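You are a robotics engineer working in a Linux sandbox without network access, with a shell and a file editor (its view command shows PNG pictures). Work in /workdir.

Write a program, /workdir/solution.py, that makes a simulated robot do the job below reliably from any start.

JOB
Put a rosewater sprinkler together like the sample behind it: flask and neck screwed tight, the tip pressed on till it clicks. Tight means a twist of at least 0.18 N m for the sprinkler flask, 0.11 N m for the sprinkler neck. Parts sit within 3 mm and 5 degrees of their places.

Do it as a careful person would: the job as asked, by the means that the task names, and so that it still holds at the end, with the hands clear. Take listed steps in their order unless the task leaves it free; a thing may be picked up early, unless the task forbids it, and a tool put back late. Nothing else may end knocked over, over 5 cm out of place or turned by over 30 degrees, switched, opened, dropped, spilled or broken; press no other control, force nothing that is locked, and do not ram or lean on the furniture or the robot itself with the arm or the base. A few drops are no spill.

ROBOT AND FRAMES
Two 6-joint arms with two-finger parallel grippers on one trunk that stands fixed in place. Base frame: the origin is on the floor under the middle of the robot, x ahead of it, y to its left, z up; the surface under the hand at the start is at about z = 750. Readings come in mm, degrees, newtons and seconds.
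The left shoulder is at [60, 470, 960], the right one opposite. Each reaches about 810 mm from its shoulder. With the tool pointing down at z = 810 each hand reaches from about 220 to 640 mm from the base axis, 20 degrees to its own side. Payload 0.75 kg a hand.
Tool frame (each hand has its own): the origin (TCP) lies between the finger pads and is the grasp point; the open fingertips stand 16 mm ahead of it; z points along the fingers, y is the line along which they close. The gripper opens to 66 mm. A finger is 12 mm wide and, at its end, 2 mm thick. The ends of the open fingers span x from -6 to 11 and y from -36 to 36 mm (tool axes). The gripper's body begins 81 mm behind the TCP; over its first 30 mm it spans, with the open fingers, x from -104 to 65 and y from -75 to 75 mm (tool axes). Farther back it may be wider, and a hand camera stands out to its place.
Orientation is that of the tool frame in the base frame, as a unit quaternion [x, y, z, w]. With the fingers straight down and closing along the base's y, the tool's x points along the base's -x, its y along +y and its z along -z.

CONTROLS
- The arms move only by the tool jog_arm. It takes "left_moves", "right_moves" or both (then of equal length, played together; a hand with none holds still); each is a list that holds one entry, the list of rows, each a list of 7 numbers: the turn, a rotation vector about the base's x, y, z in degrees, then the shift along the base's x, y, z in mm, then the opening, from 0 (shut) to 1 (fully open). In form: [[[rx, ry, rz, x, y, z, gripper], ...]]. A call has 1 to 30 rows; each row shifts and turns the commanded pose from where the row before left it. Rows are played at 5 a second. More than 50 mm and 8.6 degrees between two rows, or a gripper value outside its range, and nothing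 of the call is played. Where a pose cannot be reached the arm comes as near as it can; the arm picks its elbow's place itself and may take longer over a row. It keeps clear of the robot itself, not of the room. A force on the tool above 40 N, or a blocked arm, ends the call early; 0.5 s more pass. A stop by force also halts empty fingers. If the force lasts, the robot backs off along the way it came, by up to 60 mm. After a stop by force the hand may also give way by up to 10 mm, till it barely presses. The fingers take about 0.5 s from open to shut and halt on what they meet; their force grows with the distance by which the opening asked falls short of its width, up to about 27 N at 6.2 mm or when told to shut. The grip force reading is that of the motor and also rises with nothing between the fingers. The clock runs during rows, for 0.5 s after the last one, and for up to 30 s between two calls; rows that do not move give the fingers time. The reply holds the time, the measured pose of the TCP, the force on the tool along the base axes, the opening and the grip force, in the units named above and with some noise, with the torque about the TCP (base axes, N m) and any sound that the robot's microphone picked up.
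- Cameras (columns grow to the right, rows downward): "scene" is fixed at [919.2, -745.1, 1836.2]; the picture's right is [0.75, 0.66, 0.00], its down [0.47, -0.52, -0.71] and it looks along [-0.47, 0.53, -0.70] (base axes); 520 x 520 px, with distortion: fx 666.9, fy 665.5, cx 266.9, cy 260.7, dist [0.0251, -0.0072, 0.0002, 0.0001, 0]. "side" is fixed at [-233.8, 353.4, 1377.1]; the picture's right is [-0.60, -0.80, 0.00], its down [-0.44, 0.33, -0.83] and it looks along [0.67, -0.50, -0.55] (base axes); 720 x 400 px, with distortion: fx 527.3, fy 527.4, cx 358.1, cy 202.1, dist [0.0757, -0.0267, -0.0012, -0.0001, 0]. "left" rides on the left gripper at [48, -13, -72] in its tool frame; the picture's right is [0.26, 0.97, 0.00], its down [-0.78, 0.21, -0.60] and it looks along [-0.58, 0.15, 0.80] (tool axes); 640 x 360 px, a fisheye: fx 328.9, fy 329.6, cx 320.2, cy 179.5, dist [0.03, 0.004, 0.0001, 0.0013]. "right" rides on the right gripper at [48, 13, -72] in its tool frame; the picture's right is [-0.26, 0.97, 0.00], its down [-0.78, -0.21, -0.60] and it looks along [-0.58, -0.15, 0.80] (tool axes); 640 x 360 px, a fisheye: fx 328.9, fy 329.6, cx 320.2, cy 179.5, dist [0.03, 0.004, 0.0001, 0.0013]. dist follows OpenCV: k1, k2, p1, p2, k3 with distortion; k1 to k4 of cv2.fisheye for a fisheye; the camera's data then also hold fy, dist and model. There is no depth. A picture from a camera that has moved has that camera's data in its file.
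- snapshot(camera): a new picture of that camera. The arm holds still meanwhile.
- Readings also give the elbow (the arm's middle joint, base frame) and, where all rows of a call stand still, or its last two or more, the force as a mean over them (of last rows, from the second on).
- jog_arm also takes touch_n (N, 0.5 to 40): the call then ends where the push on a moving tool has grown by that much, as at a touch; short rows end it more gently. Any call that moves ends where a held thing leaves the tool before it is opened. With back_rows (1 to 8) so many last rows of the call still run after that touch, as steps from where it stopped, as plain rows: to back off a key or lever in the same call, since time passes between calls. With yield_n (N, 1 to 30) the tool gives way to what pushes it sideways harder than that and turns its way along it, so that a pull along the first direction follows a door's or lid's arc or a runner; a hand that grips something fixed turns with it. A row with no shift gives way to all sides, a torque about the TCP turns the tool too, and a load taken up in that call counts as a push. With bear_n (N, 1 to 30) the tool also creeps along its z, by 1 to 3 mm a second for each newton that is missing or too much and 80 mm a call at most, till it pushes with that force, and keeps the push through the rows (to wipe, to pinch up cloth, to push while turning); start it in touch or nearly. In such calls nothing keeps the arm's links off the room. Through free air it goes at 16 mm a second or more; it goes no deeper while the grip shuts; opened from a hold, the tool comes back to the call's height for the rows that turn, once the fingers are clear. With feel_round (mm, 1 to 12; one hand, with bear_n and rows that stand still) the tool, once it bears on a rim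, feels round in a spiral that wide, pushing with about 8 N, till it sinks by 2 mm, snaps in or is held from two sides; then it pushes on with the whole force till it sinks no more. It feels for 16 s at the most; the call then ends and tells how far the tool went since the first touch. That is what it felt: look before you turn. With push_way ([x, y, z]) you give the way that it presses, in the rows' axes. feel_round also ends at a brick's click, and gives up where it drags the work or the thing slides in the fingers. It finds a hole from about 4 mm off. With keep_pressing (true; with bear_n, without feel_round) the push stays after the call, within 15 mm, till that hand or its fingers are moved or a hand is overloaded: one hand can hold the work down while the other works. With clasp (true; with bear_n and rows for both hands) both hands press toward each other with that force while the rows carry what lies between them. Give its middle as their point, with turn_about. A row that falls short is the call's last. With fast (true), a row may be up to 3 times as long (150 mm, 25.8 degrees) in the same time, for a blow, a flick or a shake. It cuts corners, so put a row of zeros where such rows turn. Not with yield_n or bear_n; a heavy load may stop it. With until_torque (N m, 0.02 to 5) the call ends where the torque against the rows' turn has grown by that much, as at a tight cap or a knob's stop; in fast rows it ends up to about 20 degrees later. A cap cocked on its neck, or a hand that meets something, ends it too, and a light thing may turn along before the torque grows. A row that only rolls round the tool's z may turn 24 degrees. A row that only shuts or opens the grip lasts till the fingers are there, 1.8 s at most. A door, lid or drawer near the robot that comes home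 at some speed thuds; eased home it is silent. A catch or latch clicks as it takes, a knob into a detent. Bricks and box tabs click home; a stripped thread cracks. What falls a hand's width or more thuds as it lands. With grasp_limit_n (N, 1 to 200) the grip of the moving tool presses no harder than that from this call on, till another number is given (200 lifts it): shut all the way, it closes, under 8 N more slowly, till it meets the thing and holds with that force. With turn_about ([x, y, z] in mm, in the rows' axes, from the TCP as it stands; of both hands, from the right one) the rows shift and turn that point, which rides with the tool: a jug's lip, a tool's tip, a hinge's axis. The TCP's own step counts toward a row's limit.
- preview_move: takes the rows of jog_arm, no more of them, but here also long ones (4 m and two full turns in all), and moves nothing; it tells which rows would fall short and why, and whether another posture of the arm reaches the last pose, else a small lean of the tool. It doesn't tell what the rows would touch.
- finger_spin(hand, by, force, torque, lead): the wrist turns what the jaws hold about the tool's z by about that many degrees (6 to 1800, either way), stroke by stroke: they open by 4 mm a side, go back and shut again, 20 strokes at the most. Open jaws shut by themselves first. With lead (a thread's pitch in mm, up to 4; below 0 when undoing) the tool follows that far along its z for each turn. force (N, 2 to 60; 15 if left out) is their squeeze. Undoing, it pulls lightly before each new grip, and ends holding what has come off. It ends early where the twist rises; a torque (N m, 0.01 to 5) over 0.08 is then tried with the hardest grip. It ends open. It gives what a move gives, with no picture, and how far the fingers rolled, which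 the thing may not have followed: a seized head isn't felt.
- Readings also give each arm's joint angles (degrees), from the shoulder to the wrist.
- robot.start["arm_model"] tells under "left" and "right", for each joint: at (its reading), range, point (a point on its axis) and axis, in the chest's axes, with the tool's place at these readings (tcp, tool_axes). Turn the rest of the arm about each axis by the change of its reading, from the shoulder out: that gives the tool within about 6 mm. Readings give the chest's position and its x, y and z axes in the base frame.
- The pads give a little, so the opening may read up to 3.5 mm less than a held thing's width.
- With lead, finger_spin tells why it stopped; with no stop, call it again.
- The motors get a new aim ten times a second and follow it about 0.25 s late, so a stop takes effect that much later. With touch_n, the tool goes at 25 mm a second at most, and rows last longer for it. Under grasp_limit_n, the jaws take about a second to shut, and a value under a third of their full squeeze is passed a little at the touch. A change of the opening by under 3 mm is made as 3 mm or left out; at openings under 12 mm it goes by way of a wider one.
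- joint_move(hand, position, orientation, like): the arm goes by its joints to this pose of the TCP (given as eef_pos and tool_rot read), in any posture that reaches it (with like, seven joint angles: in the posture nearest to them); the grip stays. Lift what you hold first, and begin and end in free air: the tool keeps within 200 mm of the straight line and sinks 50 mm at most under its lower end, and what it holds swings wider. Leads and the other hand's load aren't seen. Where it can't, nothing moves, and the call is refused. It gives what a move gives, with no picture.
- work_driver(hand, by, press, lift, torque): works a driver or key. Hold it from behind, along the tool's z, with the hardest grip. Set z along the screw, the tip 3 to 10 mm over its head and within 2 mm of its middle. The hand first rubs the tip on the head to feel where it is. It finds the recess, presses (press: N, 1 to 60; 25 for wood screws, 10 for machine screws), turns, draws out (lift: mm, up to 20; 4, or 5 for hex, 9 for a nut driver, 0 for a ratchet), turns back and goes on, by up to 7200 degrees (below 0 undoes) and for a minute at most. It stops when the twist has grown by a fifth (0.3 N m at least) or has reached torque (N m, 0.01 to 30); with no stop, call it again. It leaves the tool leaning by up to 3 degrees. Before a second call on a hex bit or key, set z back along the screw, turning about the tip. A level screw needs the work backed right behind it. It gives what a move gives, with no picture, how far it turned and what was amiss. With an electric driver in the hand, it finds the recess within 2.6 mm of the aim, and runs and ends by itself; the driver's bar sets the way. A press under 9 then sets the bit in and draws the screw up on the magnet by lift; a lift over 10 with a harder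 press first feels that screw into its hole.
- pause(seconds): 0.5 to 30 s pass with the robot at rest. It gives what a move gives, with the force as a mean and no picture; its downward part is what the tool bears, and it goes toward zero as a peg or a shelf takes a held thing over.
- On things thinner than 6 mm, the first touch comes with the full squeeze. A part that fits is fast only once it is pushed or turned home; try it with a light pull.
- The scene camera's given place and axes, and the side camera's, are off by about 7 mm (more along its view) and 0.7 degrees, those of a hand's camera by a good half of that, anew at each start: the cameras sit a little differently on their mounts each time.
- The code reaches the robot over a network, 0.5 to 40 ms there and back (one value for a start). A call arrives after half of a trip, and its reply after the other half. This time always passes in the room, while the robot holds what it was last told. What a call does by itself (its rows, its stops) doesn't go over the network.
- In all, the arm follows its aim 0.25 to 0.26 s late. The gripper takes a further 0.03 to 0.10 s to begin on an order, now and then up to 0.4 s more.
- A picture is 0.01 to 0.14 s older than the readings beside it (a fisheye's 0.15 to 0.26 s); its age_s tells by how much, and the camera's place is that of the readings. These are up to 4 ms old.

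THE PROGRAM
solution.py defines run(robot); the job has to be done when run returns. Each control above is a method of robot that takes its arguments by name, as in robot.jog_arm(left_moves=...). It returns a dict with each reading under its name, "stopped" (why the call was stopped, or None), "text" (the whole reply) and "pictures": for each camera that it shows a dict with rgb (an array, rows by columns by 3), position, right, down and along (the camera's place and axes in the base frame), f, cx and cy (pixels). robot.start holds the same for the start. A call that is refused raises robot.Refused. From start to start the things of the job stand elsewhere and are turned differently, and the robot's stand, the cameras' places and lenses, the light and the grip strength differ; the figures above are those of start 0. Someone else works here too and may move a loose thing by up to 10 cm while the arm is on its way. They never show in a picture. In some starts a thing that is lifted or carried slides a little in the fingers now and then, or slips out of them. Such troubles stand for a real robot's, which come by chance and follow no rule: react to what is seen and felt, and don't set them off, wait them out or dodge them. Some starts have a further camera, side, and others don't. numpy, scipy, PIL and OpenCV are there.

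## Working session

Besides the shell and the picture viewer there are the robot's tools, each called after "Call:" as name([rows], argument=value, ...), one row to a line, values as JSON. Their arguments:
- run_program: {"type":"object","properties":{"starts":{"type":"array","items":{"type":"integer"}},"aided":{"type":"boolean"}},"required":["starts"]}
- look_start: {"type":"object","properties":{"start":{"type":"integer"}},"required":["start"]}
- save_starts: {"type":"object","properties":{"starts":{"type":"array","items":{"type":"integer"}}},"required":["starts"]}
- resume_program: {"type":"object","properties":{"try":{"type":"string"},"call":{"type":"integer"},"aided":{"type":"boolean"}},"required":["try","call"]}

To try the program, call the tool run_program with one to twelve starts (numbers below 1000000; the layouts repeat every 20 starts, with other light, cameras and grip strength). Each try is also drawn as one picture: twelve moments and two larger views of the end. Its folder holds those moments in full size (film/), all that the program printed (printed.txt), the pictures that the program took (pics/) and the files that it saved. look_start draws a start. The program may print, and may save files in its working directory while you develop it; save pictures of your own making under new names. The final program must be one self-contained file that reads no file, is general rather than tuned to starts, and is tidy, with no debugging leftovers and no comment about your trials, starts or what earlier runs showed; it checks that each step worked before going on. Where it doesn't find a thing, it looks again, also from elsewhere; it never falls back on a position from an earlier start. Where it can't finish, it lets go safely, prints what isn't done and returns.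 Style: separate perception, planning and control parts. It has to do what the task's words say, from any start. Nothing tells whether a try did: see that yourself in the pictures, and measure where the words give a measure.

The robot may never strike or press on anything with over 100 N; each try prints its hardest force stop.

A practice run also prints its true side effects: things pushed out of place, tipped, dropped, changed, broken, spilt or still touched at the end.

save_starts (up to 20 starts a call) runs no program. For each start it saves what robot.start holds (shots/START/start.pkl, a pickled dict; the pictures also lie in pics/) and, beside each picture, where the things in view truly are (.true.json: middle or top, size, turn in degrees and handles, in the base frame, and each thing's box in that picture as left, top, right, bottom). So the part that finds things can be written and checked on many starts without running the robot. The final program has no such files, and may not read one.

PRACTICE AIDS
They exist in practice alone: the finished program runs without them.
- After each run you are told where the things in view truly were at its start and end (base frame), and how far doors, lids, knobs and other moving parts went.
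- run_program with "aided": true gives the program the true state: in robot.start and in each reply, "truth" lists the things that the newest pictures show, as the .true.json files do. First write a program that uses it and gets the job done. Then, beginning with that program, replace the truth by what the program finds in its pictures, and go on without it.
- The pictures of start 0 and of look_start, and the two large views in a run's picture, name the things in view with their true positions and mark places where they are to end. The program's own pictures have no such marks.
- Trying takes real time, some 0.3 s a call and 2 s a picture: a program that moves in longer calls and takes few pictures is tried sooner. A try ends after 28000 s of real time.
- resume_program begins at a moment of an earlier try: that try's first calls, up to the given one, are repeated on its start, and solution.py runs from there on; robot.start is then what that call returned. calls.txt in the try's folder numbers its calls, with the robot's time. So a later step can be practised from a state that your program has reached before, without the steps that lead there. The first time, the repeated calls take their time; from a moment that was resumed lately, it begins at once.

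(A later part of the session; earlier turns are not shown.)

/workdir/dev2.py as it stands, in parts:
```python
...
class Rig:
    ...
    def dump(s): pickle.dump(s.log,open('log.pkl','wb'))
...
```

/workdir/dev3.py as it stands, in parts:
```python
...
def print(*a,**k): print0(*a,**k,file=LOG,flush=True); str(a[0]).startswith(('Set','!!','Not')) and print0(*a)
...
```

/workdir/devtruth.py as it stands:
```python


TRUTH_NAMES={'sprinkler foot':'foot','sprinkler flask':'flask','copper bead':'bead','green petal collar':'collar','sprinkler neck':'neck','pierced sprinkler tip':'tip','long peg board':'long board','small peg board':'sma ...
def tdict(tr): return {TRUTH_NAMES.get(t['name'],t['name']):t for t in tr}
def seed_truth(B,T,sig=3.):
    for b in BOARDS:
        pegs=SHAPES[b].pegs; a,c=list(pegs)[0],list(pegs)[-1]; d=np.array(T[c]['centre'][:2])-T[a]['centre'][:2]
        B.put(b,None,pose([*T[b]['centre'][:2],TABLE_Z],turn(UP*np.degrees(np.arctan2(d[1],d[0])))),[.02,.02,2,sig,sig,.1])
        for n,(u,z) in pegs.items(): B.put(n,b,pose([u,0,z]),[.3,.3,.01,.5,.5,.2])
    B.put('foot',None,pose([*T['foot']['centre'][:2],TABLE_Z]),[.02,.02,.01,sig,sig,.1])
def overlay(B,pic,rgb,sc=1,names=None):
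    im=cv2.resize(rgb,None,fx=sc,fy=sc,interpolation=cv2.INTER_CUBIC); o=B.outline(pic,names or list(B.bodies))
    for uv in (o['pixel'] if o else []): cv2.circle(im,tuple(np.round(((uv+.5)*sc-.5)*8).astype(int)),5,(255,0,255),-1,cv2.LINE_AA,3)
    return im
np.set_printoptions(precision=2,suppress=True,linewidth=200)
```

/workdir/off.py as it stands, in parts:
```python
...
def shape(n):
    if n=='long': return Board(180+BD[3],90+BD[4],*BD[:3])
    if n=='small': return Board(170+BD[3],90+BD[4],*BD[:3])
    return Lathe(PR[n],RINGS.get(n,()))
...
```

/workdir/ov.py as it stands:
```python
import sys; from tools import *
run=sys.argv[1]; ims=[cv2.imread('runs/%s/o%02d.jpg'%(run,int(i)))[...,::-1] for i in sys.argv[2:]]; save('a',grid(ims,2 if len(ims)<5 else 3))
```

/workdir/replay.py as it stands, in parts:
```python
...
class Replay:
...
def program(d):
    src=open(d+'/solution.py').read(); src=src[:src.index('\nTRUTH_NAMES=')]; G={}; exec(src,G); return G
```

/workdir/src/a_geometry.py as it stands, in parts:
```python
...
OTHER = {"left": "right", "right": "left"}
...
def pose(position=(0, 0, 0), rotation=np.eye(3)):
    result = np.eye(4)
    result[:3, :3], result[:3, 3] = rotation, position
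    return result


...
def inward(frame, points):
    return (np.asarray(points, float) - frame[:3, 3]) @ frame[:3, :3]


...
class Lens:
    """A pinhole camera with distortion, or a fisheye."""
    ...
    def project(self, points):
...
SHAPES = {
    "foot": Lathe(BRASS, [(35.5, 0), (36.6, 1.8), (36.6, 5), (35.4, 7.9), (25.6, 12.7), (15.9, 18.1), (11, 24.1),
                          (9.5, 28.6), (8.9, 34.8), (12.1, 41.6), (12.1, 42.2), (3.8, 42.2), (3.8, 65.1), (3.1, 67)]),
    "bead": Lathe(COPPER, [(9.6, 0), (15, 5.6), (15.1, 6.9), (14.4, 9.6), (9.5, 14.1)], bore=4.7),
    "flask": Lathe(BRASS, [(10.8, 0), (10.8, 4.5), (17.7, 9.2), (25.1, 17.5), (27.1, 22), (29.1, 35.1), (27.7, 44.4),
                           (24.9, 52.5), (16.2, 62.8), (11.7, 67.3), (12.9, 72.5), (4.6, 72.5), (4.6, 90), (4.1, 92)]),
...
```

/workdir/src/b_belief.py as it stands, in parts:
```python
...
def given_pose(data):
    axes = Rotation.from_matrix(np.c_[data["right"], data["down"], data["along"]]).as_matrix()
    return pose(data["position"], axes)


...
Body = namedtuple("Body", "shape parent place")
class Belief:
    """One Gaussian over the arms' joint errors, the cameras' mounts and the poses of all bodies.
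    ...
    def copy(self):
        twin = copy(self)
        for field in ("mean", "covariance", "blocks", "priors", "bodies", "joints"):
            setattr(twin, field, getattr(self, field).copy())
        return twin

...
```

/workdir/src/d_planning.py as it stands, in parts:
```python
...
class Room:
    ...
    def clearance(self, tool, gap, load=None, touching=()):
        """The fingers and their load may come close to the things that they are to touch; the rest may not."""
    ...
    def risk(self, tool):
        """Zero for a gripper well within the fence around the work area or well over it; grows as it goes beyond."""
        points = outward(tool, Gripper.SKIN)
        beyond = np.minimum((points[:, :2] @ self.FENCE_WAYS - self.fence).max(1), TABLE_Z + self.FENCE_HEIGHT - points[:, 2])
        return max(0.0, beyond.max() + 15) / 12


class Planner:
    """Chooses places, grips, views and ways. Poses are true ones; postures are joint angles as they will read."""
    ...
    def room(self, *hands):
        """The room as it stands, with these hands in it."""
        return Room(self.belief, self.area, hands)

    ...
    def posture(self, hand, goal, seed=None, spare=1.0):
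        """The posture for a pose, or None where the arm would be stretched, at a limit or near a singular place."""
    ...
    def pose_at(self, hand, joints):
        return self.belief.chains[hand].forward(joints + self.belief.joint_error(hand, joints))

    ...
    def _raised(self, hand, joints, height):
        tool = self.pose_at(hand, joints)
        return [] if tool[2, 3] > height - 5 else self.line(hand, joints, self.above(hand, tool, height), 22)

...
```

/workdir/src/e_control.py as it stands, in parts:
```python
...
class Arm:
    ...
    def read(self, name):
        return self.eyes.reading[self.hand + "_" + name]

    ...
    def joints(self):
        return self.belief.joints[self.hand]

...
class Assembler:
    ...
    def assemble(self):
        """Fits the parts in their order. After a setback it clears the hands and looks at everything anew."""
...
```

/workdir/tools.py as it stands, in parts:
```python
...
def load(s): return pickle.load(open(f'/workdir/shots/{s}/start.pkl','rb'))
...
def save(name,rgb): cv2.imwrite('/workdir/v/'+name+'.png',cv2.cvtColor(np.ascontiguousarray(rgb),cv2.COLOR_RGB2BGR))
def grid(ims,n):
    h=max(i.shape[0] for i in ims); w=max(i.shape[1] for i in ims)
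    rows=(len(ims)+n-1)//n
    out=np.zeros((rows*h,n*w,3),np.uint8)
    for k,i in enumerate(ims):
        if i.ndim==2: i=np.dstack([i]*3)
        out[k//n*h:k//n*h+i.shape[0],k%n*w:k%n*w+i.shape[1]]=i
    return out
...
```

View /workdir/runs/039_start9/film.png

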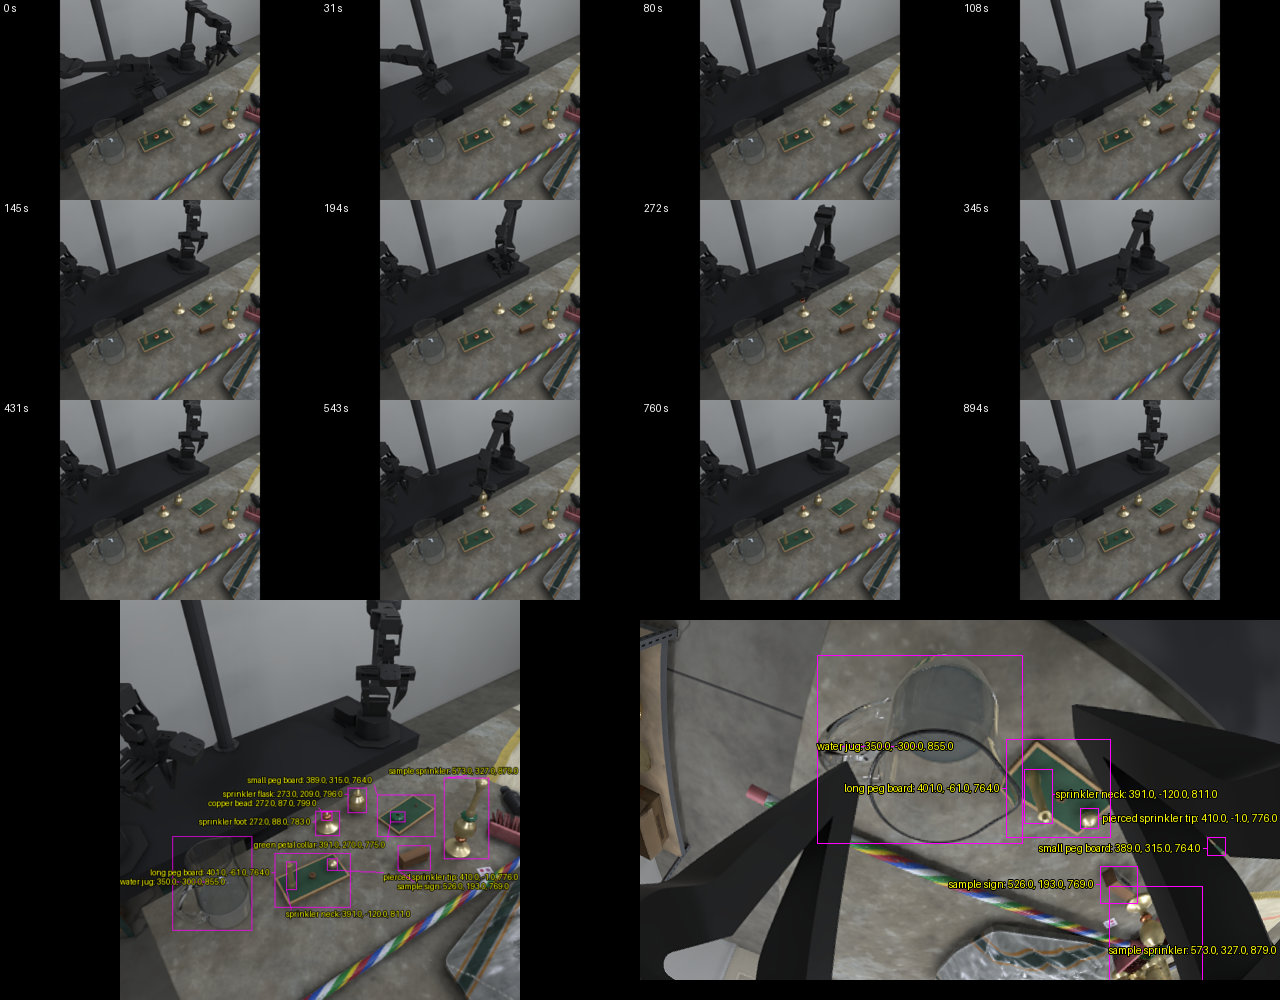

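```bash
cd /workdir && ls runs/039_start9/pics | sed -n '44,50p;88,94p'; cat > t26.py <<'EOF'
import json,sys,glob
for f in('src/a_geometry.py','src/b_belief.py'): exec(open(f).read())
from tools import grid,save
ims=[]
for f in sys.argv[1:]:
    d=json.load(open(f[:-3]+'json')); d['rgb']=rgb=cv2.imread(f)[...,::-1].copy(); rgb=np.uint8(255*(rgb/255)**0.6); L=Lens(d); C=given_pose(d); print(C[:3,3])
    for (x,z),c in {(160,840):(255,0,0),(160,820):(0,255,0),(140,840):(0,128,255),(180,820):(255,255,0)}.items():
        P=inward(C,[[x,y,z] for y in np.arange(-560,561,8)]); 
        for u,v in L.project(P[P[:,2]>5]): cv2.circle(rgb,(int(u),int(v)),1,c,-1)
    ims.append(cv2.copyMakeBorder(rgb,0,520-rgb.shape[0],0,720-rgb.shape[1],0))
save('a',grid(ims,2))
EOF
python - <<'EOF'
import glob,json
for f in sorted(glob.glob('/workdir/runs/039_start9/pics/*right.json')):
    d=json.load(open(f))
    if d['position'][0]<150: print(f,d['position'])
EOF
```

```text
086_left.png
089_left.json
089_left.png
093_left.json
093_left.png
095_left.json
095_left.png
160_right.png
166_left.json
166_left.png
168_left.json
168_left.png
170_left.json
170_left.png
/workdir/runs/039_start9/pics/141_right.json [76.0, -65.3, 897.6]
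/workdir/runs/039_start9/pics/145_right.json [75.8, -65.9, 896.8]
/workdir/runs/039_start9/pics/148_right.json [75.7, -66.2, 896.3]
/workdir/runs/039_start9/pics/153_right.json [75.6, -66.7, 895.8]
/workdir/runs/039_start9/pics/160_right.json [75.5, -66.9, 895.3]
/workdir/runs/039_start9/pics/183_right.json [41.3, -6.5, 896.7]
/workdir/runs/039_start9/pics/252_right.json [38.6, -8.4, 897.4]
/workdir/runs/039_start9/pics/315_right.json [39.1, -7.1, 896.4]
/workdir/runs/039_start9/pics/380_right.json [39.1, -7.7, 898.4]
```

```bash
cd /workdir && python t26.py runs/039_start9/pics/141_right.png runs/039_start9/pics/183_right.png shots/9/pics/000_scene.png shots/9/pics/000_side.png
```

```text
[ 76.  -65.3 897.6]
[ 41.3  -6.5 896.7]
[ 858.9 -368.5 1538.4]
[ -58.1  217.9 1615. ]
```

View /workdir/v/a.png

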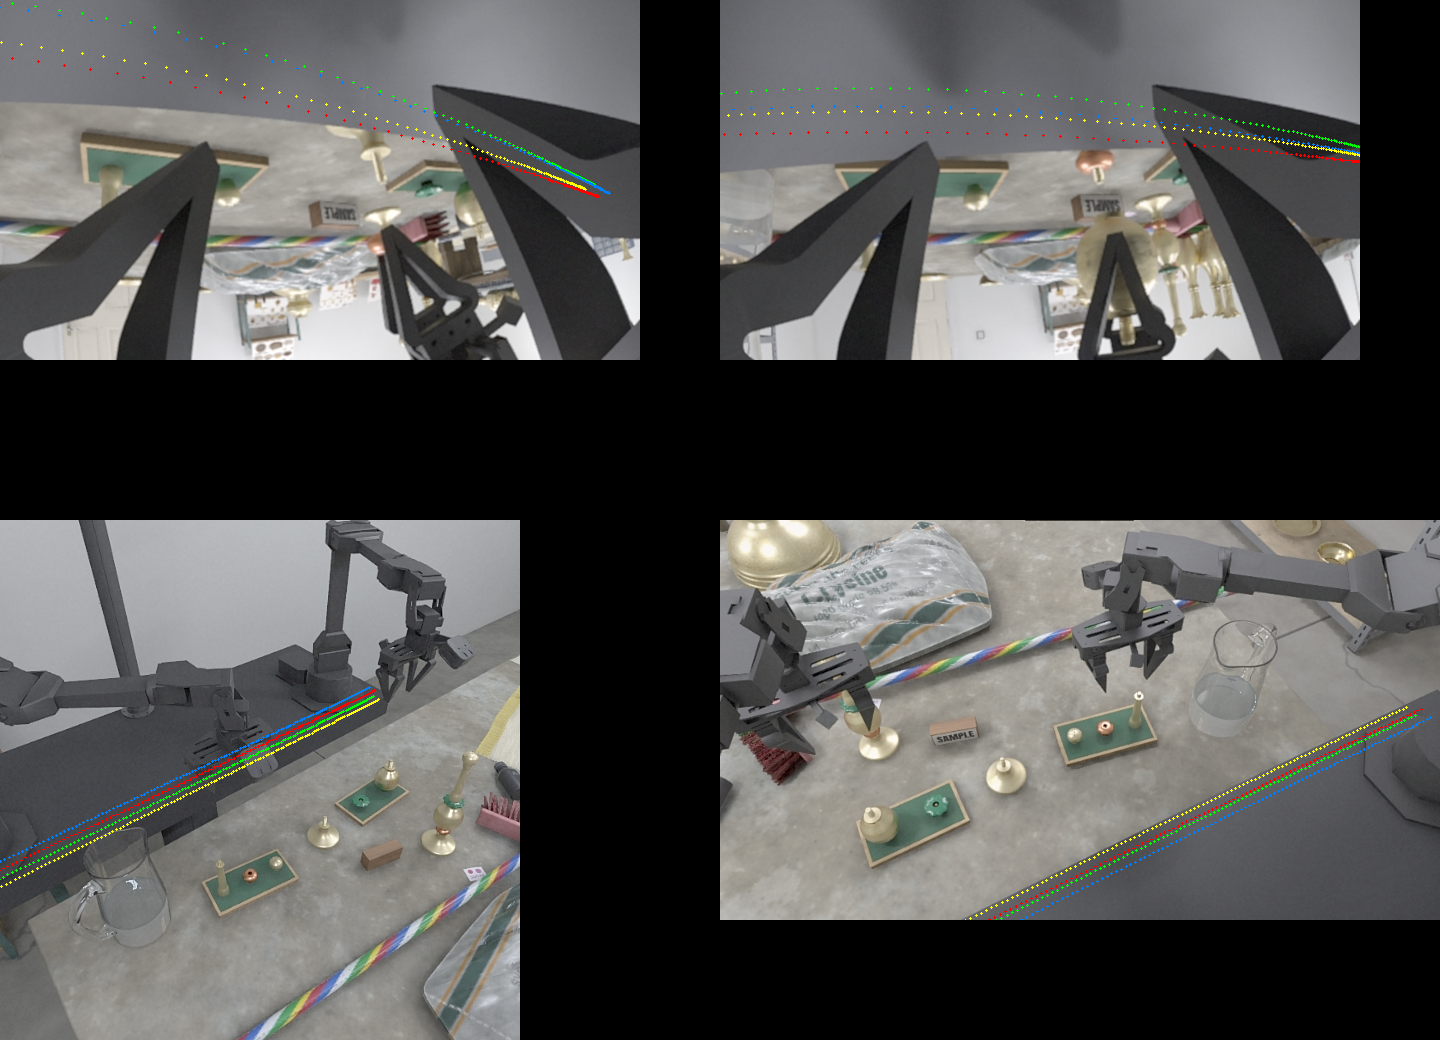

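```bash
cd /workdir && grep -n -A42 "== put_on left tip" runs/039_start15/dev.txt | cut -c1-200 | grep -v "look" | head -40; echo; grep -A12 "== press_home" runs/039_start1[0234]/dev.txt -h | grep "^     tip" | cut -c1-170
```

```text
285:== put_on left tip #652
288-     tip #657 rel [ -2.26   0.37 136.6 ] tilt 1.1 z 1045.4 roll -0.0 lag 0.1 F [2.9, -4.5, 0.4] Tz -0.02 gap 24.4 T y113 t1 z1027 fy112
291-     tip #660 rel [ -0.65  -0.67 112.42] tilt 0.3 z 1020.9 roll -0.2 lag -0.2 F [0.4, -1.1, 3.1] Tz 0.05 gap 24.4 T y113 t0 z1002 fy112
294-     tip #663 rel [ -0.66  -0.61 106.14] tilt 0.3 z 1014.5 roll -0.2 lag -0.2 F [0.3, 0.0, 2.4] Tz 0.02 gap 24.4 T y113 t1 z996 fy112
295-     tip #665 rel [ 0.66  0.14 95.9 ] tilt 0.1 z 1004.2 roll -0.4 lag 0.1 F [2.0, -0.1, 4.6] Tz 0.0 gap 24.4 T y113 t2 z986 fy112
298-     tip #667 rel [-0.11  0.01 96.4 ] tilt 0.4 z 1004.1 roll -0.4 lag 0.1 F [2.0, -0.1, 4.6] Tz 0.0 gap 24.4 T y113 t2 z985 fy112
299-== press_home tip left #667
300-     tip #668 rel [ 0.  0. 96.] tilt 0.0 z 1001.3 roll -0.4 lag 0.0 F [-0.1, 0.7, 8.7] Tz 0.01 gap 23.8 6 T y114 t3 z984 fy112
301-     tip #669 rel [ 0.  0. 96.] tilt 0.0 z 996.7 roll -0.3 lag -0.0 F [0.1, -1.5, 12.6] Tz 0.0 gap 22.7 9 T y114 t12 z980 fy112
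302-     tip #670 rel [ 0.  0. 96.] tilt 0.0 z 993.9 roll -0.3 lag -0.2 F [0.8, -1.6, 20.5] Tz 0.02 gap 22.4 11 T y114 t15 z979 fy112
303-     tip #671 rel [ 0.  0. 96.] tilt 0.0 z 993.2 roll -0.3 lag -0.2 F [-0.8, -0.1, 22.0] Tz 0.02 gap 22.4 13 T y114 t15 z979 fy112
304-     tip #672 rel [ 0.  0. 96.] tilt 0.0 z 991.0 roll -0.3 lag -0.1 F [-0.8, -2.1, 23.0] Tz 0.02 gap 22.1 15 T y114 t15 z979 fy112
305-     tip #673 rel [ 0.  0. 96.] tilt 0.0 z 975.2 roll -0.3 lag -0.1 F [2.9, -3.5, 10.9] Tz 0.03 gap 16.5 17 T y106 t4 z982 fy112
306-Setback: the tip does not click.
307-== withdraw #677
308-== survey #686
317-== press_home tip None #711
321-     tip #722 rel [-0.11 -0.05 94.65] tilt 0.2 z 1007.2 roll -0.1 lag 0.3 F [1.7, -1.4, 14.1] Tz -0.01 gap 26.3 6 T y106 t0 z983 fy112
322-   !#723 heard: snap
323-     tip #723 rel [-0.11 -0.05 94.65] tilt 0.2 z 1003.0 roll -0.2 lag 0.5 F [2.4, -2.2, 14.0] Tz 0.0 gap 26.3 9 T y106 t0 z979 fy112
324-     tip #727 rel [-0.  0. 90.] tilt 0.0 z 1034.9 roll -0.3 lag 0.2 F [0.2, -0.5, -3.8] Tz 0.02 gap 52.1 FITTED T y106 t0 z979 fy112
325-== withdraw #727
326-!! left: [] 1159s

     tip #470 rel [ 0. -0. 96.] tilt 0.0 z 1007.0 roll -0.2 lag 0.1 F [2.4, 3.4, 11.4] Tz 0.04 gap 26.0 6 T y136 t1 z984 fy93
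     tip #471 rel [ 0. -0. 96.] tilt 0.0 z 1005.7 roll -0.2 lag 0.1 F [2.1, 2.8, 15.9] Tz 0.0 gap 26.0 9 T y136 t1 z982 fy93
     tip #472 rel [ 0. -0. 96.] tilt 0.0 z 1001.8 roll -0.2 lag 0.2 F [3.4, 5.5, 19.9] Tz -0.03 gap 26.0 11 T y136 t0 z979 fy93
     tip #478 rel [-0.08 -0.09 89.61] tilt 0.1 z 1037.2 roll 64.0 lag -0.2 F [0.3, 1.2, -0.3] Tz -0.05 gap 64.4 FITTED T y136 t0 z979 fy93
     tip #502 rel [ 0.  0. 96.] tilt 0.0 z 1009.8 roll -1.8 lag -0.0 F [0.0, -0.9, 10.3] Tz -0.01 gap 25.9 6 T y98 t3 z983 fy47
     tip #503 rel [ 0.  0. 96.] tilt 0.0 z 1008.0 roll -1.8 lag 0.0 F [5.9, -4.2, 16.0] Tz -0.02 gap 25.9 9 T y98 t3 z982 fy47
     tip #504 rel [ 0.  0. 96.] tilt 0.0 z 1004.5 roll -1.8 lag -0.0 F [4.7, -4.1, 20.0] Tz -0.01 gap 25.9 11 T y98 t3 z978 fy47
     tip #510 rel [-0.15 -0.31 90.01] tilt 0.3 z 1035.2 roll -1.4 lag -0.1 F [-8.9, 8.9, -5.3] Tz 0.01 gap 52.1 FITTED T y98 t3 z978 fy47
     tip #519 rel [ 0.  0. 96.] tilt 0.0 z 1005.3 roll -1.9 lag 0.0 F [2.2, 4.9, 11.9] Tz -0.02 gap 25.7 6 T y94 t8 z981 fy78
     tip #520 rel [ 0.  0. 96.] tilt 0.0 z 1004.3 roll -2.1 lag 0.2 F [4.2, 6.1, 17.9] Tz 0.01 gap 25.7 9 T y94 t11 z980 fy78
     tip #521 rel [ 0.  0. 96.] tilt 0.0 z 1002.8 roll -2.0 lag 0.2 F [4.3, 6.5, 18.6] Tz -0.05 gap 25.7 11 T y94 t12 z979 fy78
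     tip #522 rel [ 0.  0. 96.] tilt 0.0 z 994.6 roll -1.8 lag 0.0 F [2.9, 3.0, 16.3] Tz -0.04 gap 22.4 13 T y95 t13 z979 fy78
     tip #523 rel [ 0.  0. 96.] tilt 0.0 z 976.0 roll -1.9 lag -0.0 F [3.0, 6.5, 15.0] Tz -0.02 gap 19.5 15 T y96 t9 z979 fy78
     tip #524 rel [ 0.  0. 96.] tilt 0.0 z 953.1 roll -1.9 lag 0.1 F [2.4, 8.3, 16.2] Tz 0.02 gap 14.9 17 T y96 t4 z978 fy78
     tip #530 rel [-0.16 -0.18 90.17] tilt 0.2 z 1037.6 roll 39.9 lag -0.3 F [-0.1, 0.9, 0.1] Tz 0.0 gap 48.5 FITTED T y96 t3 z978 fy78
     tip #591 rel [ 0.  0. 96.] tilt 0.0 z 1007.3 roll 5.3 lag 0.1 F [1.7, 1.2, 13.0] Tz 0.0 gap 26.1 6 T y110 t1 z983 fy126
     tip #592 rel [ 0.  0. 96.] tilt 0.0 z 1003.0 roll 5.4 lag 0.0 F [0.7, -1.3, 13.8] Tz -0.02 gap 26.1 9 T y110 t1 z979 fy126
     tip #598 rel [ 0.03 -0.05 90.37] tilt 0.1 z 1033.2 roll 61.5 lag 0.4 F [-0.6, 1.1, 0.7] Tz -0.02 gap 64.4 FITTED T y110 t1 z979 fy126
```

```bash
cd /workdir && grep -v "^  look" runs/039_start16/dev.txt | grep -v "twist" | cut -c1-200 | head -40; echo ...; grep -n -B6 -A4 "finds no way" runs/039_start16/dev.txt | cut -c1-200; tail -22 runs/039_start16/dev.txt | cut -c1-200
```

```text
== survey #2
== move_foot [array([464.68,  59.51, 749.99]), array([322.52,  67.45, 750.  ])] #31
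     foot #44 rel [465.08  59.44 750.22] tilt 0.1 z 797.5 roll 48.1 lag -0.0 F [-0.4, 1.0, -1.5] Tz 0.02 gap 23.2 T y88 t0 z750 fy88
     foot #45 rel [333.14  61.04 762.75] tilt 2.1 z 810.0 roll 1.2 lag -0.6 F [8.3, -7.4, -0.6] Tz 0.08 gap 7.0 T y47 t0 z750 fy47
Setback: the left hand has no proper grip on the foot.
== withdraw #45
== survey #52
== take bead #76
== put_on right bead #98
   !#99 head pan, tilt: [3.9, 50.6] | stopped in row 18 (right hand): the held thing left the tool; the commanded pose is now the measured one
Setback: the right arm was stopped: stopped in row 18 (right hand): the held thing left the tool; the commanded pose is now the measured one.
== withdraw #99
== survey #108
     bead #140 rel [ 27.96 -52.73   9.29] tilt 53.9 z 866.7 roll -2.2 lag -0.4 F [4.2, -6.8, -3.0] Tz 0.01 gap 58.9 FOUND None [[ -0.2    0.78   0.59]
 [361.98   5.66 759.26]] T y-165 t53 z747 fy47
== take bead #140
== put_on left bead #159
   !#160 head pan, tilt: [3.9, 50.6] | stopped in row 1 (left hand): the held thing left the tool; the commanded pose is now the measured one
Setback: the left arm was stopped: stopped in row 1 (left hand): the held thing left the tool; the commanded pose is now the measured one.
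== withdraw #160
== survey #169
     bead #201 rel [ 36.95 -59.77  11.43] tilt 0.0 z 872.0 roll -2.5 lag 0.7 F [4.7, -6.6, -2.7] Tz -0.05 gap 26.1 FOUND None [[  0.     0.     1.  ]
 [370.29  -0.01 761.4 ]] T y-169 t0 z762 fy47
== take bead #201
   MOVED #215 bead [364.0, 1.0, 769.0] [362.0, 1.0, 777.0] 310.0 92 hand [1. 7. 2.]
   MOVED #215 neck [393.0, -144.0, 811.0] [396.0, -147.0, 811.0] -2.0 0 hand [-28. 152. -40.]
   MOVED #215 tip [397.0, -24.0, 776.0] [403.0, -27.0, 776.0] -2.0 0 hand [-32.  32.  -5.]
   MOVED #215 long board [395.0, -84.0, 764.0] [400.0, -88.0, 764.0] -2.0 0 hand [-30.  92.   7.]
   !#215 head pan, tilt: [3.9, 50.6] | stopped in row 3 (left hand): the held thing left the tool; the commanded pose is now the measured one
Setback: the left hand has no proper grip on the bead.
== withdraw #215
   MOVED #217 bead [362.0, 1.0, 777.0] [344.0, 4.0, 765.0] -103.0 100 hand [ 2.  6. -6.]
   MOVED #219 bead [343.0, 5.0, 765.0] [337.0, 20.0, 761.0] -62.0 31 hand [18.  6. 48.]
== survey #224
     bead #256 rel [  8.63 -37.83   4.67] tilt 26.5 z 868.3 roll -2.8 lag 0.3 F [5.5, -7.4, -2.2] Tz -0.03 gap 37.4 FOUND None [[  0.08  -0.44   0.89]
 [342.55  20.82 754.64]] T y-30 t31 z744 fy47
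== move_foot [array([333.92,  58.65, 749.97]), array([322.52, 141.14, 750.  ])] #256
     foot #268 rel [333.76  58.54 750.06] tilt 0.0 z 799.1 roll 0.8 lag 0.0 F [2.0, -1.8, -6.0] Tz -0.06 gap 23.2 T y47 t0 z750 fy47
   MOVED #269 bead [336.0, 20.0, 761.0] [336.0, 23.0, 757.0] -6.0 0 hand [-16. 126.  39.]
     foot #269 rel [324.3  138.62 752.11] tilt 0.2 z 801.2 roll 0.6 lag 0.1 F [6.1, -7.0, -8.8] Tz -0.09 gap 23.2 T y52 t0 z752 fy52
...
283-     neck #698 rel [-0.   0.  83.5] tilt 0.0 z 909.9 roll -24.2 lag -1.5 F [-1.9, 2.1, 6.9] Tz 0.17 gap 22.3 twist 0.156 T y74 t0 z889 fy37
284-     neck #703 rel [-0.   0.  83.5] tilt 0.0 z 909.9 roll -27.4 lag -1.3 F [0.3, 0.6, 6.8] Tz 0.17 gap 22.3 twist 0.186 T y71 t0 z889 fy36
285-  look 166 #711 l smal:0.45 coll:0.18 flas:0.26 samp:0.23 long:0.35 neck:0.27 tip:0.35 fing:0.41 
286-  look 167 #712 r coll:0.10 flas:0.35 foot:0.33 samp:0.27 long:0.39 neck:0.45 tip:0.24 bead:0.48 fing:0.59 
287-     neck #712 rel [-0.17  0.18 83.55] tilt 0.2 z 1021.1 roll -27.3 lag -0.2 F [0.2, -1.5, -1.3] Tz -0.01 gap 48.1 FITTED T y71 t0 z889 fy36
288-== take tip #712
289:Setback: the right hand finds no way.
290-== withdraw #712
291-== survey #719
292-  look 168 #721 l smal:0.43 coll:0.14 flas:0.29 samp:0.24 long:0.23 neck:0.31 fing:0.57 
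293-  look 169 #723 l smal:0.41 coll:0.14 flas:0.36 samp:0.26 long:0.36 neck:0.35 tip:0.29 fing:0.55 
  look 173 #736 r flas:0.46 foot:0.39 samp:0.23 long:0.47 tip:0.40 fing:0.65 
  look 174 #739 r smal:0.42 samp:0.22 long:0.42 tip:0.31 fing:0.62 
  look 175 #742 l smal:0.41 coll:0.11 flas:0.37 samp:0.24 long:0.40 tip:0.25 fing:0.57 
  look 176 #745 l smal:0.51 foot:0.17 long:0.41 tip:0.31 fing:0.51 
== take tip #745
  look 177 #749 l long:0.49 tip:0.39 fing:0.52 
  look 178 #751 l long:0.48 tip:0.26 fing:0.51 
  look 179 #753 l long:0.47 tip:0.21 fing:0.49 
  look 180 #759 l long:0.43 tip:0.14  hold [ 6.7  -0.49 19.82] [-18.96   1.05]
  look 181 #762 l long:0.49 tip:0.22  hold [ 6.23 -0.38 19.91] [-17.93   1.38]
== put_on left tip #762
!! slid tip [-0.3  0.4 -0.9] 8deg #766
  look 182 #766 l smal:0.46 samp:0.26 long:0.31 neck:0.31 tip:0.19  hold [ 3.87  0.05 19.47] [-11.04   1.57]
  look 183 #767 r smal:0.39 coll:0.12 flas:0.44 samp:0.32 long:0.37 neck:0.45 fing:0.62 
     tip #767 rel [ -0.51   0.19 137.78] tilt 7.9 z 1047.0 roll 1.5 lag -0.0 F [3.4, -3.7, -0.3] Tz -0.01 gap 24.1 T y92 t5 z1027 fy36
Setback: the left hand has no proper grip on the tip.
== withdraw #768
== set_down left tip #774
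  look 184 #776 l smal:0.30 foot:0.35 tip:0.12  hold [ 2.83  0.48 19.18] [-11.44   1.56]
     tip #778 rel [  11.36  123.05 -140.49] tilt 0.3 z 768.8 roll 66.4 lag -0.6 F [0.3, -2.4, 2.0] Tz 0.09 gap 22.9 SET DOWN T y149 t5 z752 fy36
   MOVED #780 tip [320.0, 267.0, 768.0] [319.0, 268.0, 764.0] 0.0 0 hand [4. 8. 0.]
!! left: ['tip'] 1292s
```

```bash
cd /workdir && sed -n '/== survey #169/,/== withdraw #215/p' runs/039_start16/dev.txt | cut -c1-160 | tail -22 | grep -v MOVED;  sed -n '/== survey #224/,/== take flask/p' runs/039_start16/dev.txt | cut -c1-170 | grep -v "^  look" | tail -32
```

```text
  look 48 #179 r smal:0.50 foot:0.38 samp:0.31 long:0.42 neck:0.43 tip:0.34 fing:0.63 
  look 49 #183 r smal:0.43 coll:0.13 flas:0.26 foot:0.34 samp:0.22 long:0.52 neck:0.41 tip:0.30 fing:0.64 
  look 50 #186 r foot:0.40 long:0.44 neck:0.41 tip:0.41 fing:0.63 
  look 51 #190 l smal:0.37 coll:0.29 foot:0.29 samp:0.24 long:0.31 tip:0.30 
  look 52 #193 l smal:0.49 coll:0.40 flas:0.26 samp:0.22 long:0.44 
  look 53 #195 l smal:0.30 coll:0.15 flas:0.23 foot:0.32 long:0.31 tip:0.32 bead:0.55 
  look 54 #198 l foot:0.38 long:0.46 neck:0.36 tip:0.43 bead:0.58 
  look 55 #201 l smal:0.48 foot:0.33 samp:0.24 long:0.32 tip:0.30 bead:0.47 
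     bead #201 rel [ 36.95 -59.77  11.43] tilt 0.0 z 872.0 roll -2.5 lag 0.7 F [4.7, -6.6, -2.7] Tz -0.05 gap 26.1 FOUND None [[  0.     0.     1.  ]
 [370.29  -0.01 761.4 ]] T y-169 t0 z762 fy47
== take bead #201
  look 56 #205 l smal:0.39 foot:0.38 long:0.45 tip:0.39 bead:0.54 fing:0.51 
  look 57 #207 l smal:0.38 foot:0.38 long:0.48 tip:0.38 bead:0.54 fing:0.50 
  look 58 #209 l foot:0.37 long:0.48 tip:0.27 bead:0.49 fing:0.50 
  look 59 #211 l foot:0.39 long:0.45 tip:0.22 bead:0.41 fing:0.47 
   !#215 head pan, tilt: [3.9, 50.6] | stopped in row 3 (left hand): the held thing left the tool; the commanded pose is now the measured one
Setback: the left hand has no proper grip on the bead.
== withdraw #215
== survey #224
     bead #256 rel [  8.63 -37.83   4.67] tilt 26.5 z 868.3 roll -2.8 lag 0.3 F [5.5, -7.4, -2.2] Tz -0.03 gap 37.4 FOUND None [[  0.08  -0.44   0.89]
 [342.55  20.82 754.64]] T y-30 t31 z744 fy47
== move_foot [array([333.92,  58.65, 749.97]), array([322.52, 141.14, 750.  ])] #256
     foot #268 rel [333.76  58.54 750.06] tilt 0.0 z 799.1 roll 0.8 lag 0.0 F [2.0, -1.8, -6.0] Tz -0.06 gap 23.2 T y47 t0 z750 fy47
   MOVED #269 bead [336.0, 20.0, 761.0] [336.0, 23.0, 757.0] -6.0 0 hand [-16. 126.  39.]
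     foot #269 rel [324.3  138.62 752.11] tilt 0.2 z 801.2 roll 0.6 lag 0.1 F [6.1, -7.0, -8.8] Tz -0.09 gap 23.2 T y52 t0 z752 fy52
== take bead #275
Setback: the bead is not where it was.
== withdraw #281
== survey #287
== take bead #314
!! slid bead [ 0.3 -0.3  1. ] 21deg #330
== put_on left bead #333
     bead #338 rel [  0.03  -1.68 101.78] tilt 0.8 z 867.8 roll 1.6 lag 0.1 F [1.4, -1.9, -3.7] Tz 0.01 gap 29.3 T y-15 t2 z850 fy52
     bead #341 rel [-0.93  0.33 79.02] tilt 0.1 z 845.0 roll 1.5 lag 0.0 F [1.2, -1.0, 3.3] Tz 0.06 gap 29.3 T y-15 t1 z827 fy52
     bead #344 rel [-0.59  0.05 73.55] tilt 0.1 z 839.5 roll 1.5 lag 0.2 F [0.7, -0.4, 3.0] Tz 0.03 gap 29.3 T y-15 t1 z822 fy52
     bead #348 rel [-0.08  0.05 62.55] tilt 0.2 z 828.5 roll 1.5 lag 0.3 F [1.1, -0.9, 2.5] Tz 0.03 gap 29.3 T y-15 t1 z811 fy52
     bead #349 rel [ 0.33 -0.55 43.09] tilt 0.3 z 809.1 roll 1.7 lag 0.2 F [1.7, -1.2, 10.4] Tz 0.04 gap 29.3 T y-15 t0 z792 fy52
     bead #350 rel [ 0.33 -0.55 43.09] tilt 0.3 z 809.1 roll 1.7 lag 0.1 F [1.0, -0.9, 12.2] Tz 0.02 gap 29.3 T y-15 t0 z792 fy52
     bead #351 rel [ 0.31 -0.63 43.09] tilt 0.3 z 809.1 roll 1.9 lag -0.1 F [-2.5, 4.6, 12.6] Tz 0.01 gap 29.3 T y-15 t0 z792 fy52
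     bead #353 rel [-0.64 -0.53 42.8 ] tilt 0.6 z 808.7 roll 1.9 lag -0.1 F [-2.5, 4.6, 12.6] Tz 0.01 gap 29.3 T y-15 t0 z792 fy52
     bead #359 rel [-0.31 -0.37 42.5 ] tilt 0.1 z 844.3 roll 2.1 lag -0.0 F [0.3, 0.1, -4.9] Tz 0.0 gap 55.4 FITTED T y-15 t0 z792 fy52
== take flask #359
```

```bash
cd /workdir && python ov.py 039_start16 53 55 58 59; cat replay.py | head -40; grep -n "bead" runs/039_start16/calls.txt | head -3; python - <<'EOF'
import pickle
exec(open('src/a_geometry.py').read()); exec(open('devtruth.py').read())
L=pickle.load(open('runs/039_start16/log.pkl','rb'))
for i in (161,195,201,211,212,213,214,215):
    n,k,r=L[i]; T=tdict(r.get('truth',[])); print(i,n,T.get('bead',{}).get('centre'),T.get('long board',{}).get('centre'),r.get('left_eef_pos'),r.get('left_force'),r.get('left_finger_gap'))
EOF
```

```text
import pickle,glob,json,re,cv2,numpy as np,os
class End(BaseException): pass
class Replay:
    class Refused(Exception): pass
    def __init__(s,d):
        s.L=pickle.load(open(d+'/log.pkl','rb')); s.start=s.L[0][2]; s.i=0
        s.pics=sorted((f for f in glob.glob(d+'/pics/*.png') if not os.path.basename(f).startswith('000')),key=lambda f:int(os.path.basename(f).split('_')[0])); s.T={}
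    def __getattr__(s,name):
        def f(**k):
            s.i+=1
            if s.i>=len(s.L) or s.L[s.i][0]!=name: raise End
            r=dict(s.L[s.i][2]); s.T.update({t['name']:t for t in r.get('truth',[])})
            if name=='snapshot':
                p=s.pics.pop(0); data=json.load(open(p[:-3]+'json')); data['rgb']=cv2.imread(p)[...,::-1].copy(); r['pictures']={k['camera']:data}; s.data=data; s.file=p
            return r
        return f
def program(d):
    src=open(d+'/solution.py').read(); src=src[:src.index('\nTRUTH_NAMES=')]; G={}; exec(src,G); return G
161 jog_arm [364.0, 1.0, 769.0] [395.0, -84.0, 764.0] [354.3, 20.5, 807.7] [-5.4, 6.0, 0.2] 0.0
195 snapshot [364.0, 1.0, 769.0] [395.0, -84.0, 764.0] None None None
201 snapshot [364.0, 1.0, 769.0] [395.0, -84.0, 764.0] None None None
211 snapshot [364.0, 1.0, 769.0] [395.0, -84.0, 764.0] None None None
212 jog_arm [364.0, 1.0, 769.0] [395.0, -84.0, 764.0] [369.3, 5.6, 777.6] [0.9, -1.1, 2.2] 53.9
213 jog_arm [364.0, 1.0, 769.0] [395.0, -84.0, 764.0] [368.4, 5.2, 776.9] [-2.1, 3.9, 2.1] 53.9
214 jog_arm [364.0, 1.0, 769.0] [395.0, -84.0, 764.0] [367.0, 7.1, 773.9] [2.5, -2.5, 2.4] 53.9
215 jog_arm [362.0, 1.0, 777.0] [400.0, -88.0, 764.0] [364.6, 7.8, 770.6] [1.6, -3.8, -0.2] 11.6
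```

View /workdir/v/a.png

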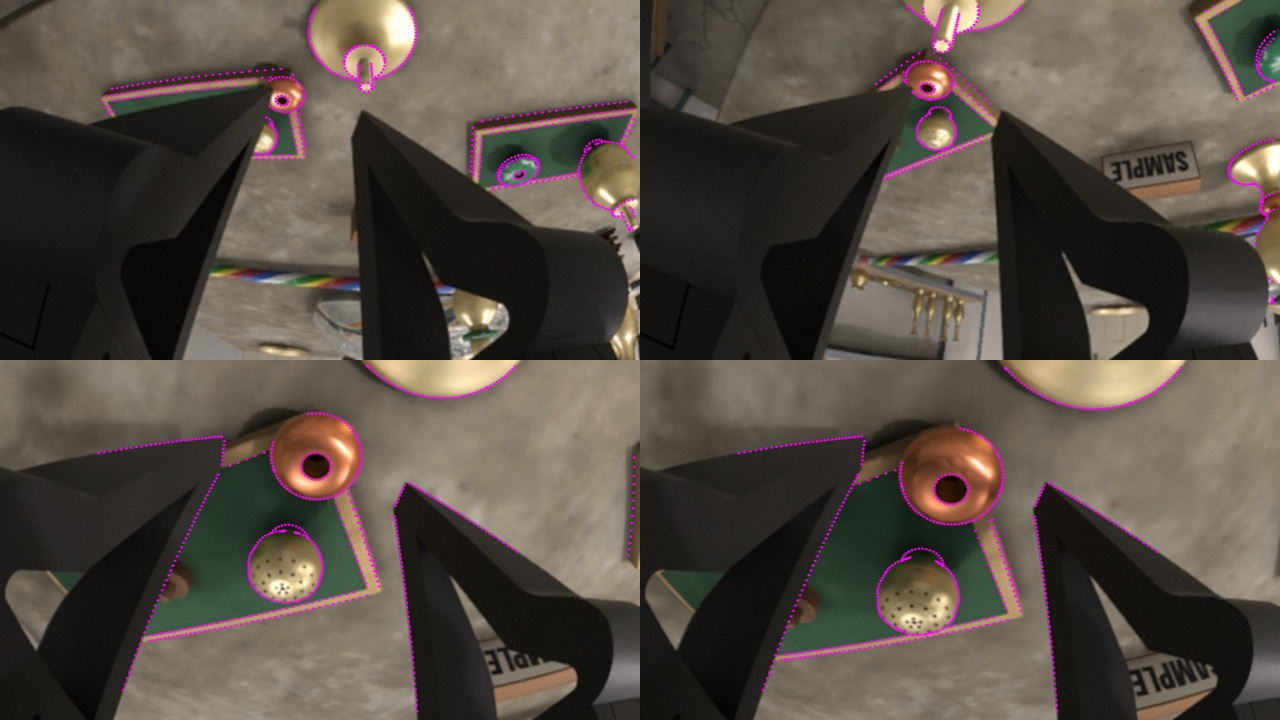

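```bash
cd /workdir && export OMP_NUM_THREADS=1; cat > t27.py <<'EOF'
import sys,pickle,time
from replay import *
d='runs/'+sys.argv[1]; G=program(d); R=Replay(d); A=G['Assembler'](R); r0=G['Planner'].route; stop=int(sys.argv[2])
def route(s,hand,goal,gap,load=None):
    r=r0(s,hand,goal,gap,load)
    if r is None and R.i>=stop:
        import traceback; st=[f.name for f in traceback.extract_stack()]
        if 'travel' in st:
            B=s.belief; pickle.dump(dict(state={k:v for k,v in vars(B).items() if k not in('chains','bodies')},bodies={n:(b.parent,b.place) for n,b in B.bodies.items()},start=R.start,area=s.area,edge=s.table_edge,args=(hand,goal,gap,load)),open('route.pkl','wb')); print(R.i,st); raise End
    return r
G['Planner'].route=route; G['Eyes'].follow_hold0=G['Eyes'].follow_hold
try: A.assemble()
except End: print('end',R.i)
EOF
time timeout 570 python t27.py 039_start16 700
```

```text
Setback: the left hand has no proper grip on the foot.
Setback: the right arm was stopped: stopped in row 18 (right hand): the held thing left the tool; the commanded pose is now the measured one.
Setback: the left arm was stopped: stopped in row 1 (left hand): the held thing left the tool; the commanded pose is now the measured one.
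Setback: the left hand has no proper grip on the bead.
Setback: the bead is not where it was.
712 ['<module>', 'assemble', 'fit', 'take', 'grasp', 'use', 'park', 'travel', 'route']
end 712
real	2m18.267s
user	2m17.783s
sys	0m0.608s
```

```bash
cd /workdir && export OMP_NUM_THREADS=1; cat > t28.py <<'EOF'
import sys,pickle
for f in('src/a_geometry.py','src/b_belief.py','src/c_eyes.py','src/d_planning.py'): exec(open(f).read())
np.set_printoptions(precision=1,suppress=True,linewidth=200)
r=pickle.load(open('route.pkl','rb')); B=Belief(r['start']); vars(B).update(r['state']); B.bodies={k:Body(SHAPES[k],*v) for k,v in r['bodies'].items()}
P=Planner(B); P.area=r['area']; hand,goal,gap,load=r['args']; room=P.room(OTHER[hand]); print(hand,B.pose(hand)[:3,3],B.joints[hand],B.pose(OTHER[hand])[:3,3],goal[:3,3],P.posture(hand,goal))
start,end=B.joints[hand],P.posture(hand,goal)
for height in np.arange(940,1140,20):
    up,down=P._raised(hand,start,height),P._raised(hand,end,height)
    if up is None or down is None: print(height,up is None,down is None); continue
    first,last=[start,*up][-1],[end,*down][-1]; tools=[P.pose_at(hand,j) for j in np.linspace(first,last,12)]
    print(height,np.array([room.risk(t) for t in tools]),np.array([room.clearance(t,gap) for t in tools]))
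print(P.route(hand,goal,gap,load) is not None)
EOF
python t28.py
```

```text
right [173.4  66.5 940.1] [ 88.9  31.9  73.2  33.6  66.1 -77.6] [ 313.8  144.  1021.1] [ 250. -300. 1080.] [ 42.  -19.4 106.3  -0.2  93.9  -1.4]
940 [0. 0. 0. 0. 0. 0. 0. 0. 0. 0. 0. 0.] [ 36.6   8.5 -14.7 -24.4  -3.8  25.1  58.7  92.6 125.1 155.9 182.7 207.1]
960 [0. 0. 0. 0. 0. 0. 0. 0. 0. 0. 0. 0.] [ 28.   -0.1 -14.2 -22.7  -3.8  26.1  59.9  93.4 125.6 156.2 182.7 207.1]
980 [0. 0. 0. 0. 0. 0. 0. 0. 0. 0. 0. 0.] [ 21.9   0.7 -13.  -21.3  -1.8  26.8  60.7  94.  126.  156.4 182.7 207.1]
1000 [0. 0. 0. 0. 0. 0. 0. 0. 0. 0. 0. 0.] [ 23.1   3.5 -11.7 -20.2  -0.2  27.2  61.2  94.3 126.1 156.5 182.6 207.1]
1020 [0. 0. 0. 0. 0. 0. 0. 0. 0. 0. 0. 0.] [ 22.    3.1 -10.4 -13.7   1.1  27.3  61.3  94.4 126.1 156.4 182.5 207.1]
1040 [0. 0. 0. 0. 0. 0. 0. 0. 0. 0. 0. 0.] [ 22.2   9.2   4.2  -0.1   2.1  27.5  61.1  94.  125.8 156.2 182.3 207.1]
1060 [0. 0. 0. 0. 0. 0. 0. 0. 0. 0. 0. 0.] [ 31.9  25.   13.5   6.9   9.2  31.1  61.4  93.6 125.2 155.7 182.  207.1]
1080 [0. 0. 0. 0. 0. 0. 0. 0. 0. 0. 0. 0.] [ 48.1  29.8  14.8   8.8  22.1  38.2  63.   93.4 124.5 155.  181.6 207.1]
1100 [0. 0. 0. 0. 0. 0. 0. 0. 0. 0. 0. 0.] [ 53.3  30.6  16.3   9.6  24.1  51.4  73.6  99.5 128.1 157.2 183.  207.9]
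1120 [0. 0. 0. 0. 0. 0. 0. 0. 0. 0. 0. 0.] [ 55.   34.2  21.9  14.8  31.7  57.3  90.7 112.2 137.4 163.8 187.4 210.7]
False
```

```bash
cd /workdir && python - <<'EOF'
import json
for f in('src/a_geometry.py','src/b_belief.py'): exec(open(f).read())
from tools import *
f='shots/9/pics/000_scene.png'; d=json.load(open(f[:-3]+'json')); d['rgb']=cv2.imread(f); L=Lens(d); C=given_pose(d)
for px in [(135,190),(120,190),(152,190)]:
    r=C[:3,:3]@np.r_[(np.array(px)-L.centre)/L.focal,1]; print(C[:3,3]+r*(842-C[2,3])/r[2])
for s in range(20):
    S=load(s); print(s,[k for k in S if 'head' in k],{c:np.round(p['position']).tolist() for c,p in S['pictures'].items() if c in('scene','side')})
save('a',grid([cv2.resize(cv2.imread(f)[...,::-1],(640,480)) for f in ['shots/16/pics/000_scene.png','runs/039_start16/film/05_%s'%[x[3:] for x in __import__('os').listdir('runs/039_start16/film') if x.startswith('05')][0]]],2))
EOF
```

```text
[-168.46879315  -27.24181654  842.        ]
[-193.23429722  -59.38152494  842.        ]
[-140.40117792    9.18324333  842.        ]
0 [] {'scene': [919.0, -745.0, 1836.0], 'side': [-234.0, 353.0, 1377.0]}
1 [] {'scene': [799.0, -451.0, 1575.0], 'side': [-170.0, 253.0, 1502.0]}
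2 [] {'scene': [1146.0, -17.0, 1360.0], 'side': [122.0, -136.0, 1713.0]}
3 [] {'scene': [591.0, 513.0, 1473.0], 'side': [-5.0, -433.0, 1518.0]}
4 [] {'scene': [723.0, -525.0, 1618.0], 'side': [-113.0, 33.0, 1617.0]}
5 [] {'scene': [718.0, -522.0, 1545.0], 'side': [-64.0, 279.0, 1459.0]}
6 [] {'scene': [-96.0, -130.0, 1554.0], 'side': [348.0, 1041.0, 1642.0]}
7 [] {'scene': [-545.0, 309.0, 1639.0], 'side': [951.0, -219.0, 1427.0]}
8 [] {'scene': [659.0, -685.0, 1427.0], 'side': [-483.0, 429.0, 1183.0]}
9 [] {'scene': [859.0, -368.0, 1538.0], 'side': [-58.0, 218.0, 1615.0]}
10 [] {'scene': [-227.0, 125.0, 1447.0], 'side': [1006.0, -294.0, 1447.0]}
11 [] {'scene': [-330.0, -470.0, 1574.0], 'side': [791.0, 681.0, 1380.0]}
12 [] {'scene': [862.0, -564.0, 1493.0], 'side': [-213.0, -195.0, 1439.0]}
13 [] {'scene': [-336.0, 98.0, 1346.0], 'side': [643.0, -701.0, 1346.0]}
14 [] {'scene': [887.0, -611.0, 1438.0], 'side': [-398.0, 285.0, 1651.0]}
15 [] {'scene': [849.0, -704.0, 1776.0], 'side': [-28.0, -21.0, 1596.0]}
16 ['head pan, tilt'] {'scene': [-126.0, 6.0, 1495.0], 'side': [972.0, -80.0, 1576.0]}
17 [] {'scene': [-270.0, 77.0, 1348.0], 'side': [298.0, -745.0, 1348.0]}
18 [] {'scene': [637.0, -627.0, 1552.0], 'side': [-630.0, 320.0, 2038.0]}
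19 [] {'scene': [1149.0, -236.0, 1340.0], 'side': [-316.0, 143.0, 1341.0]}
```

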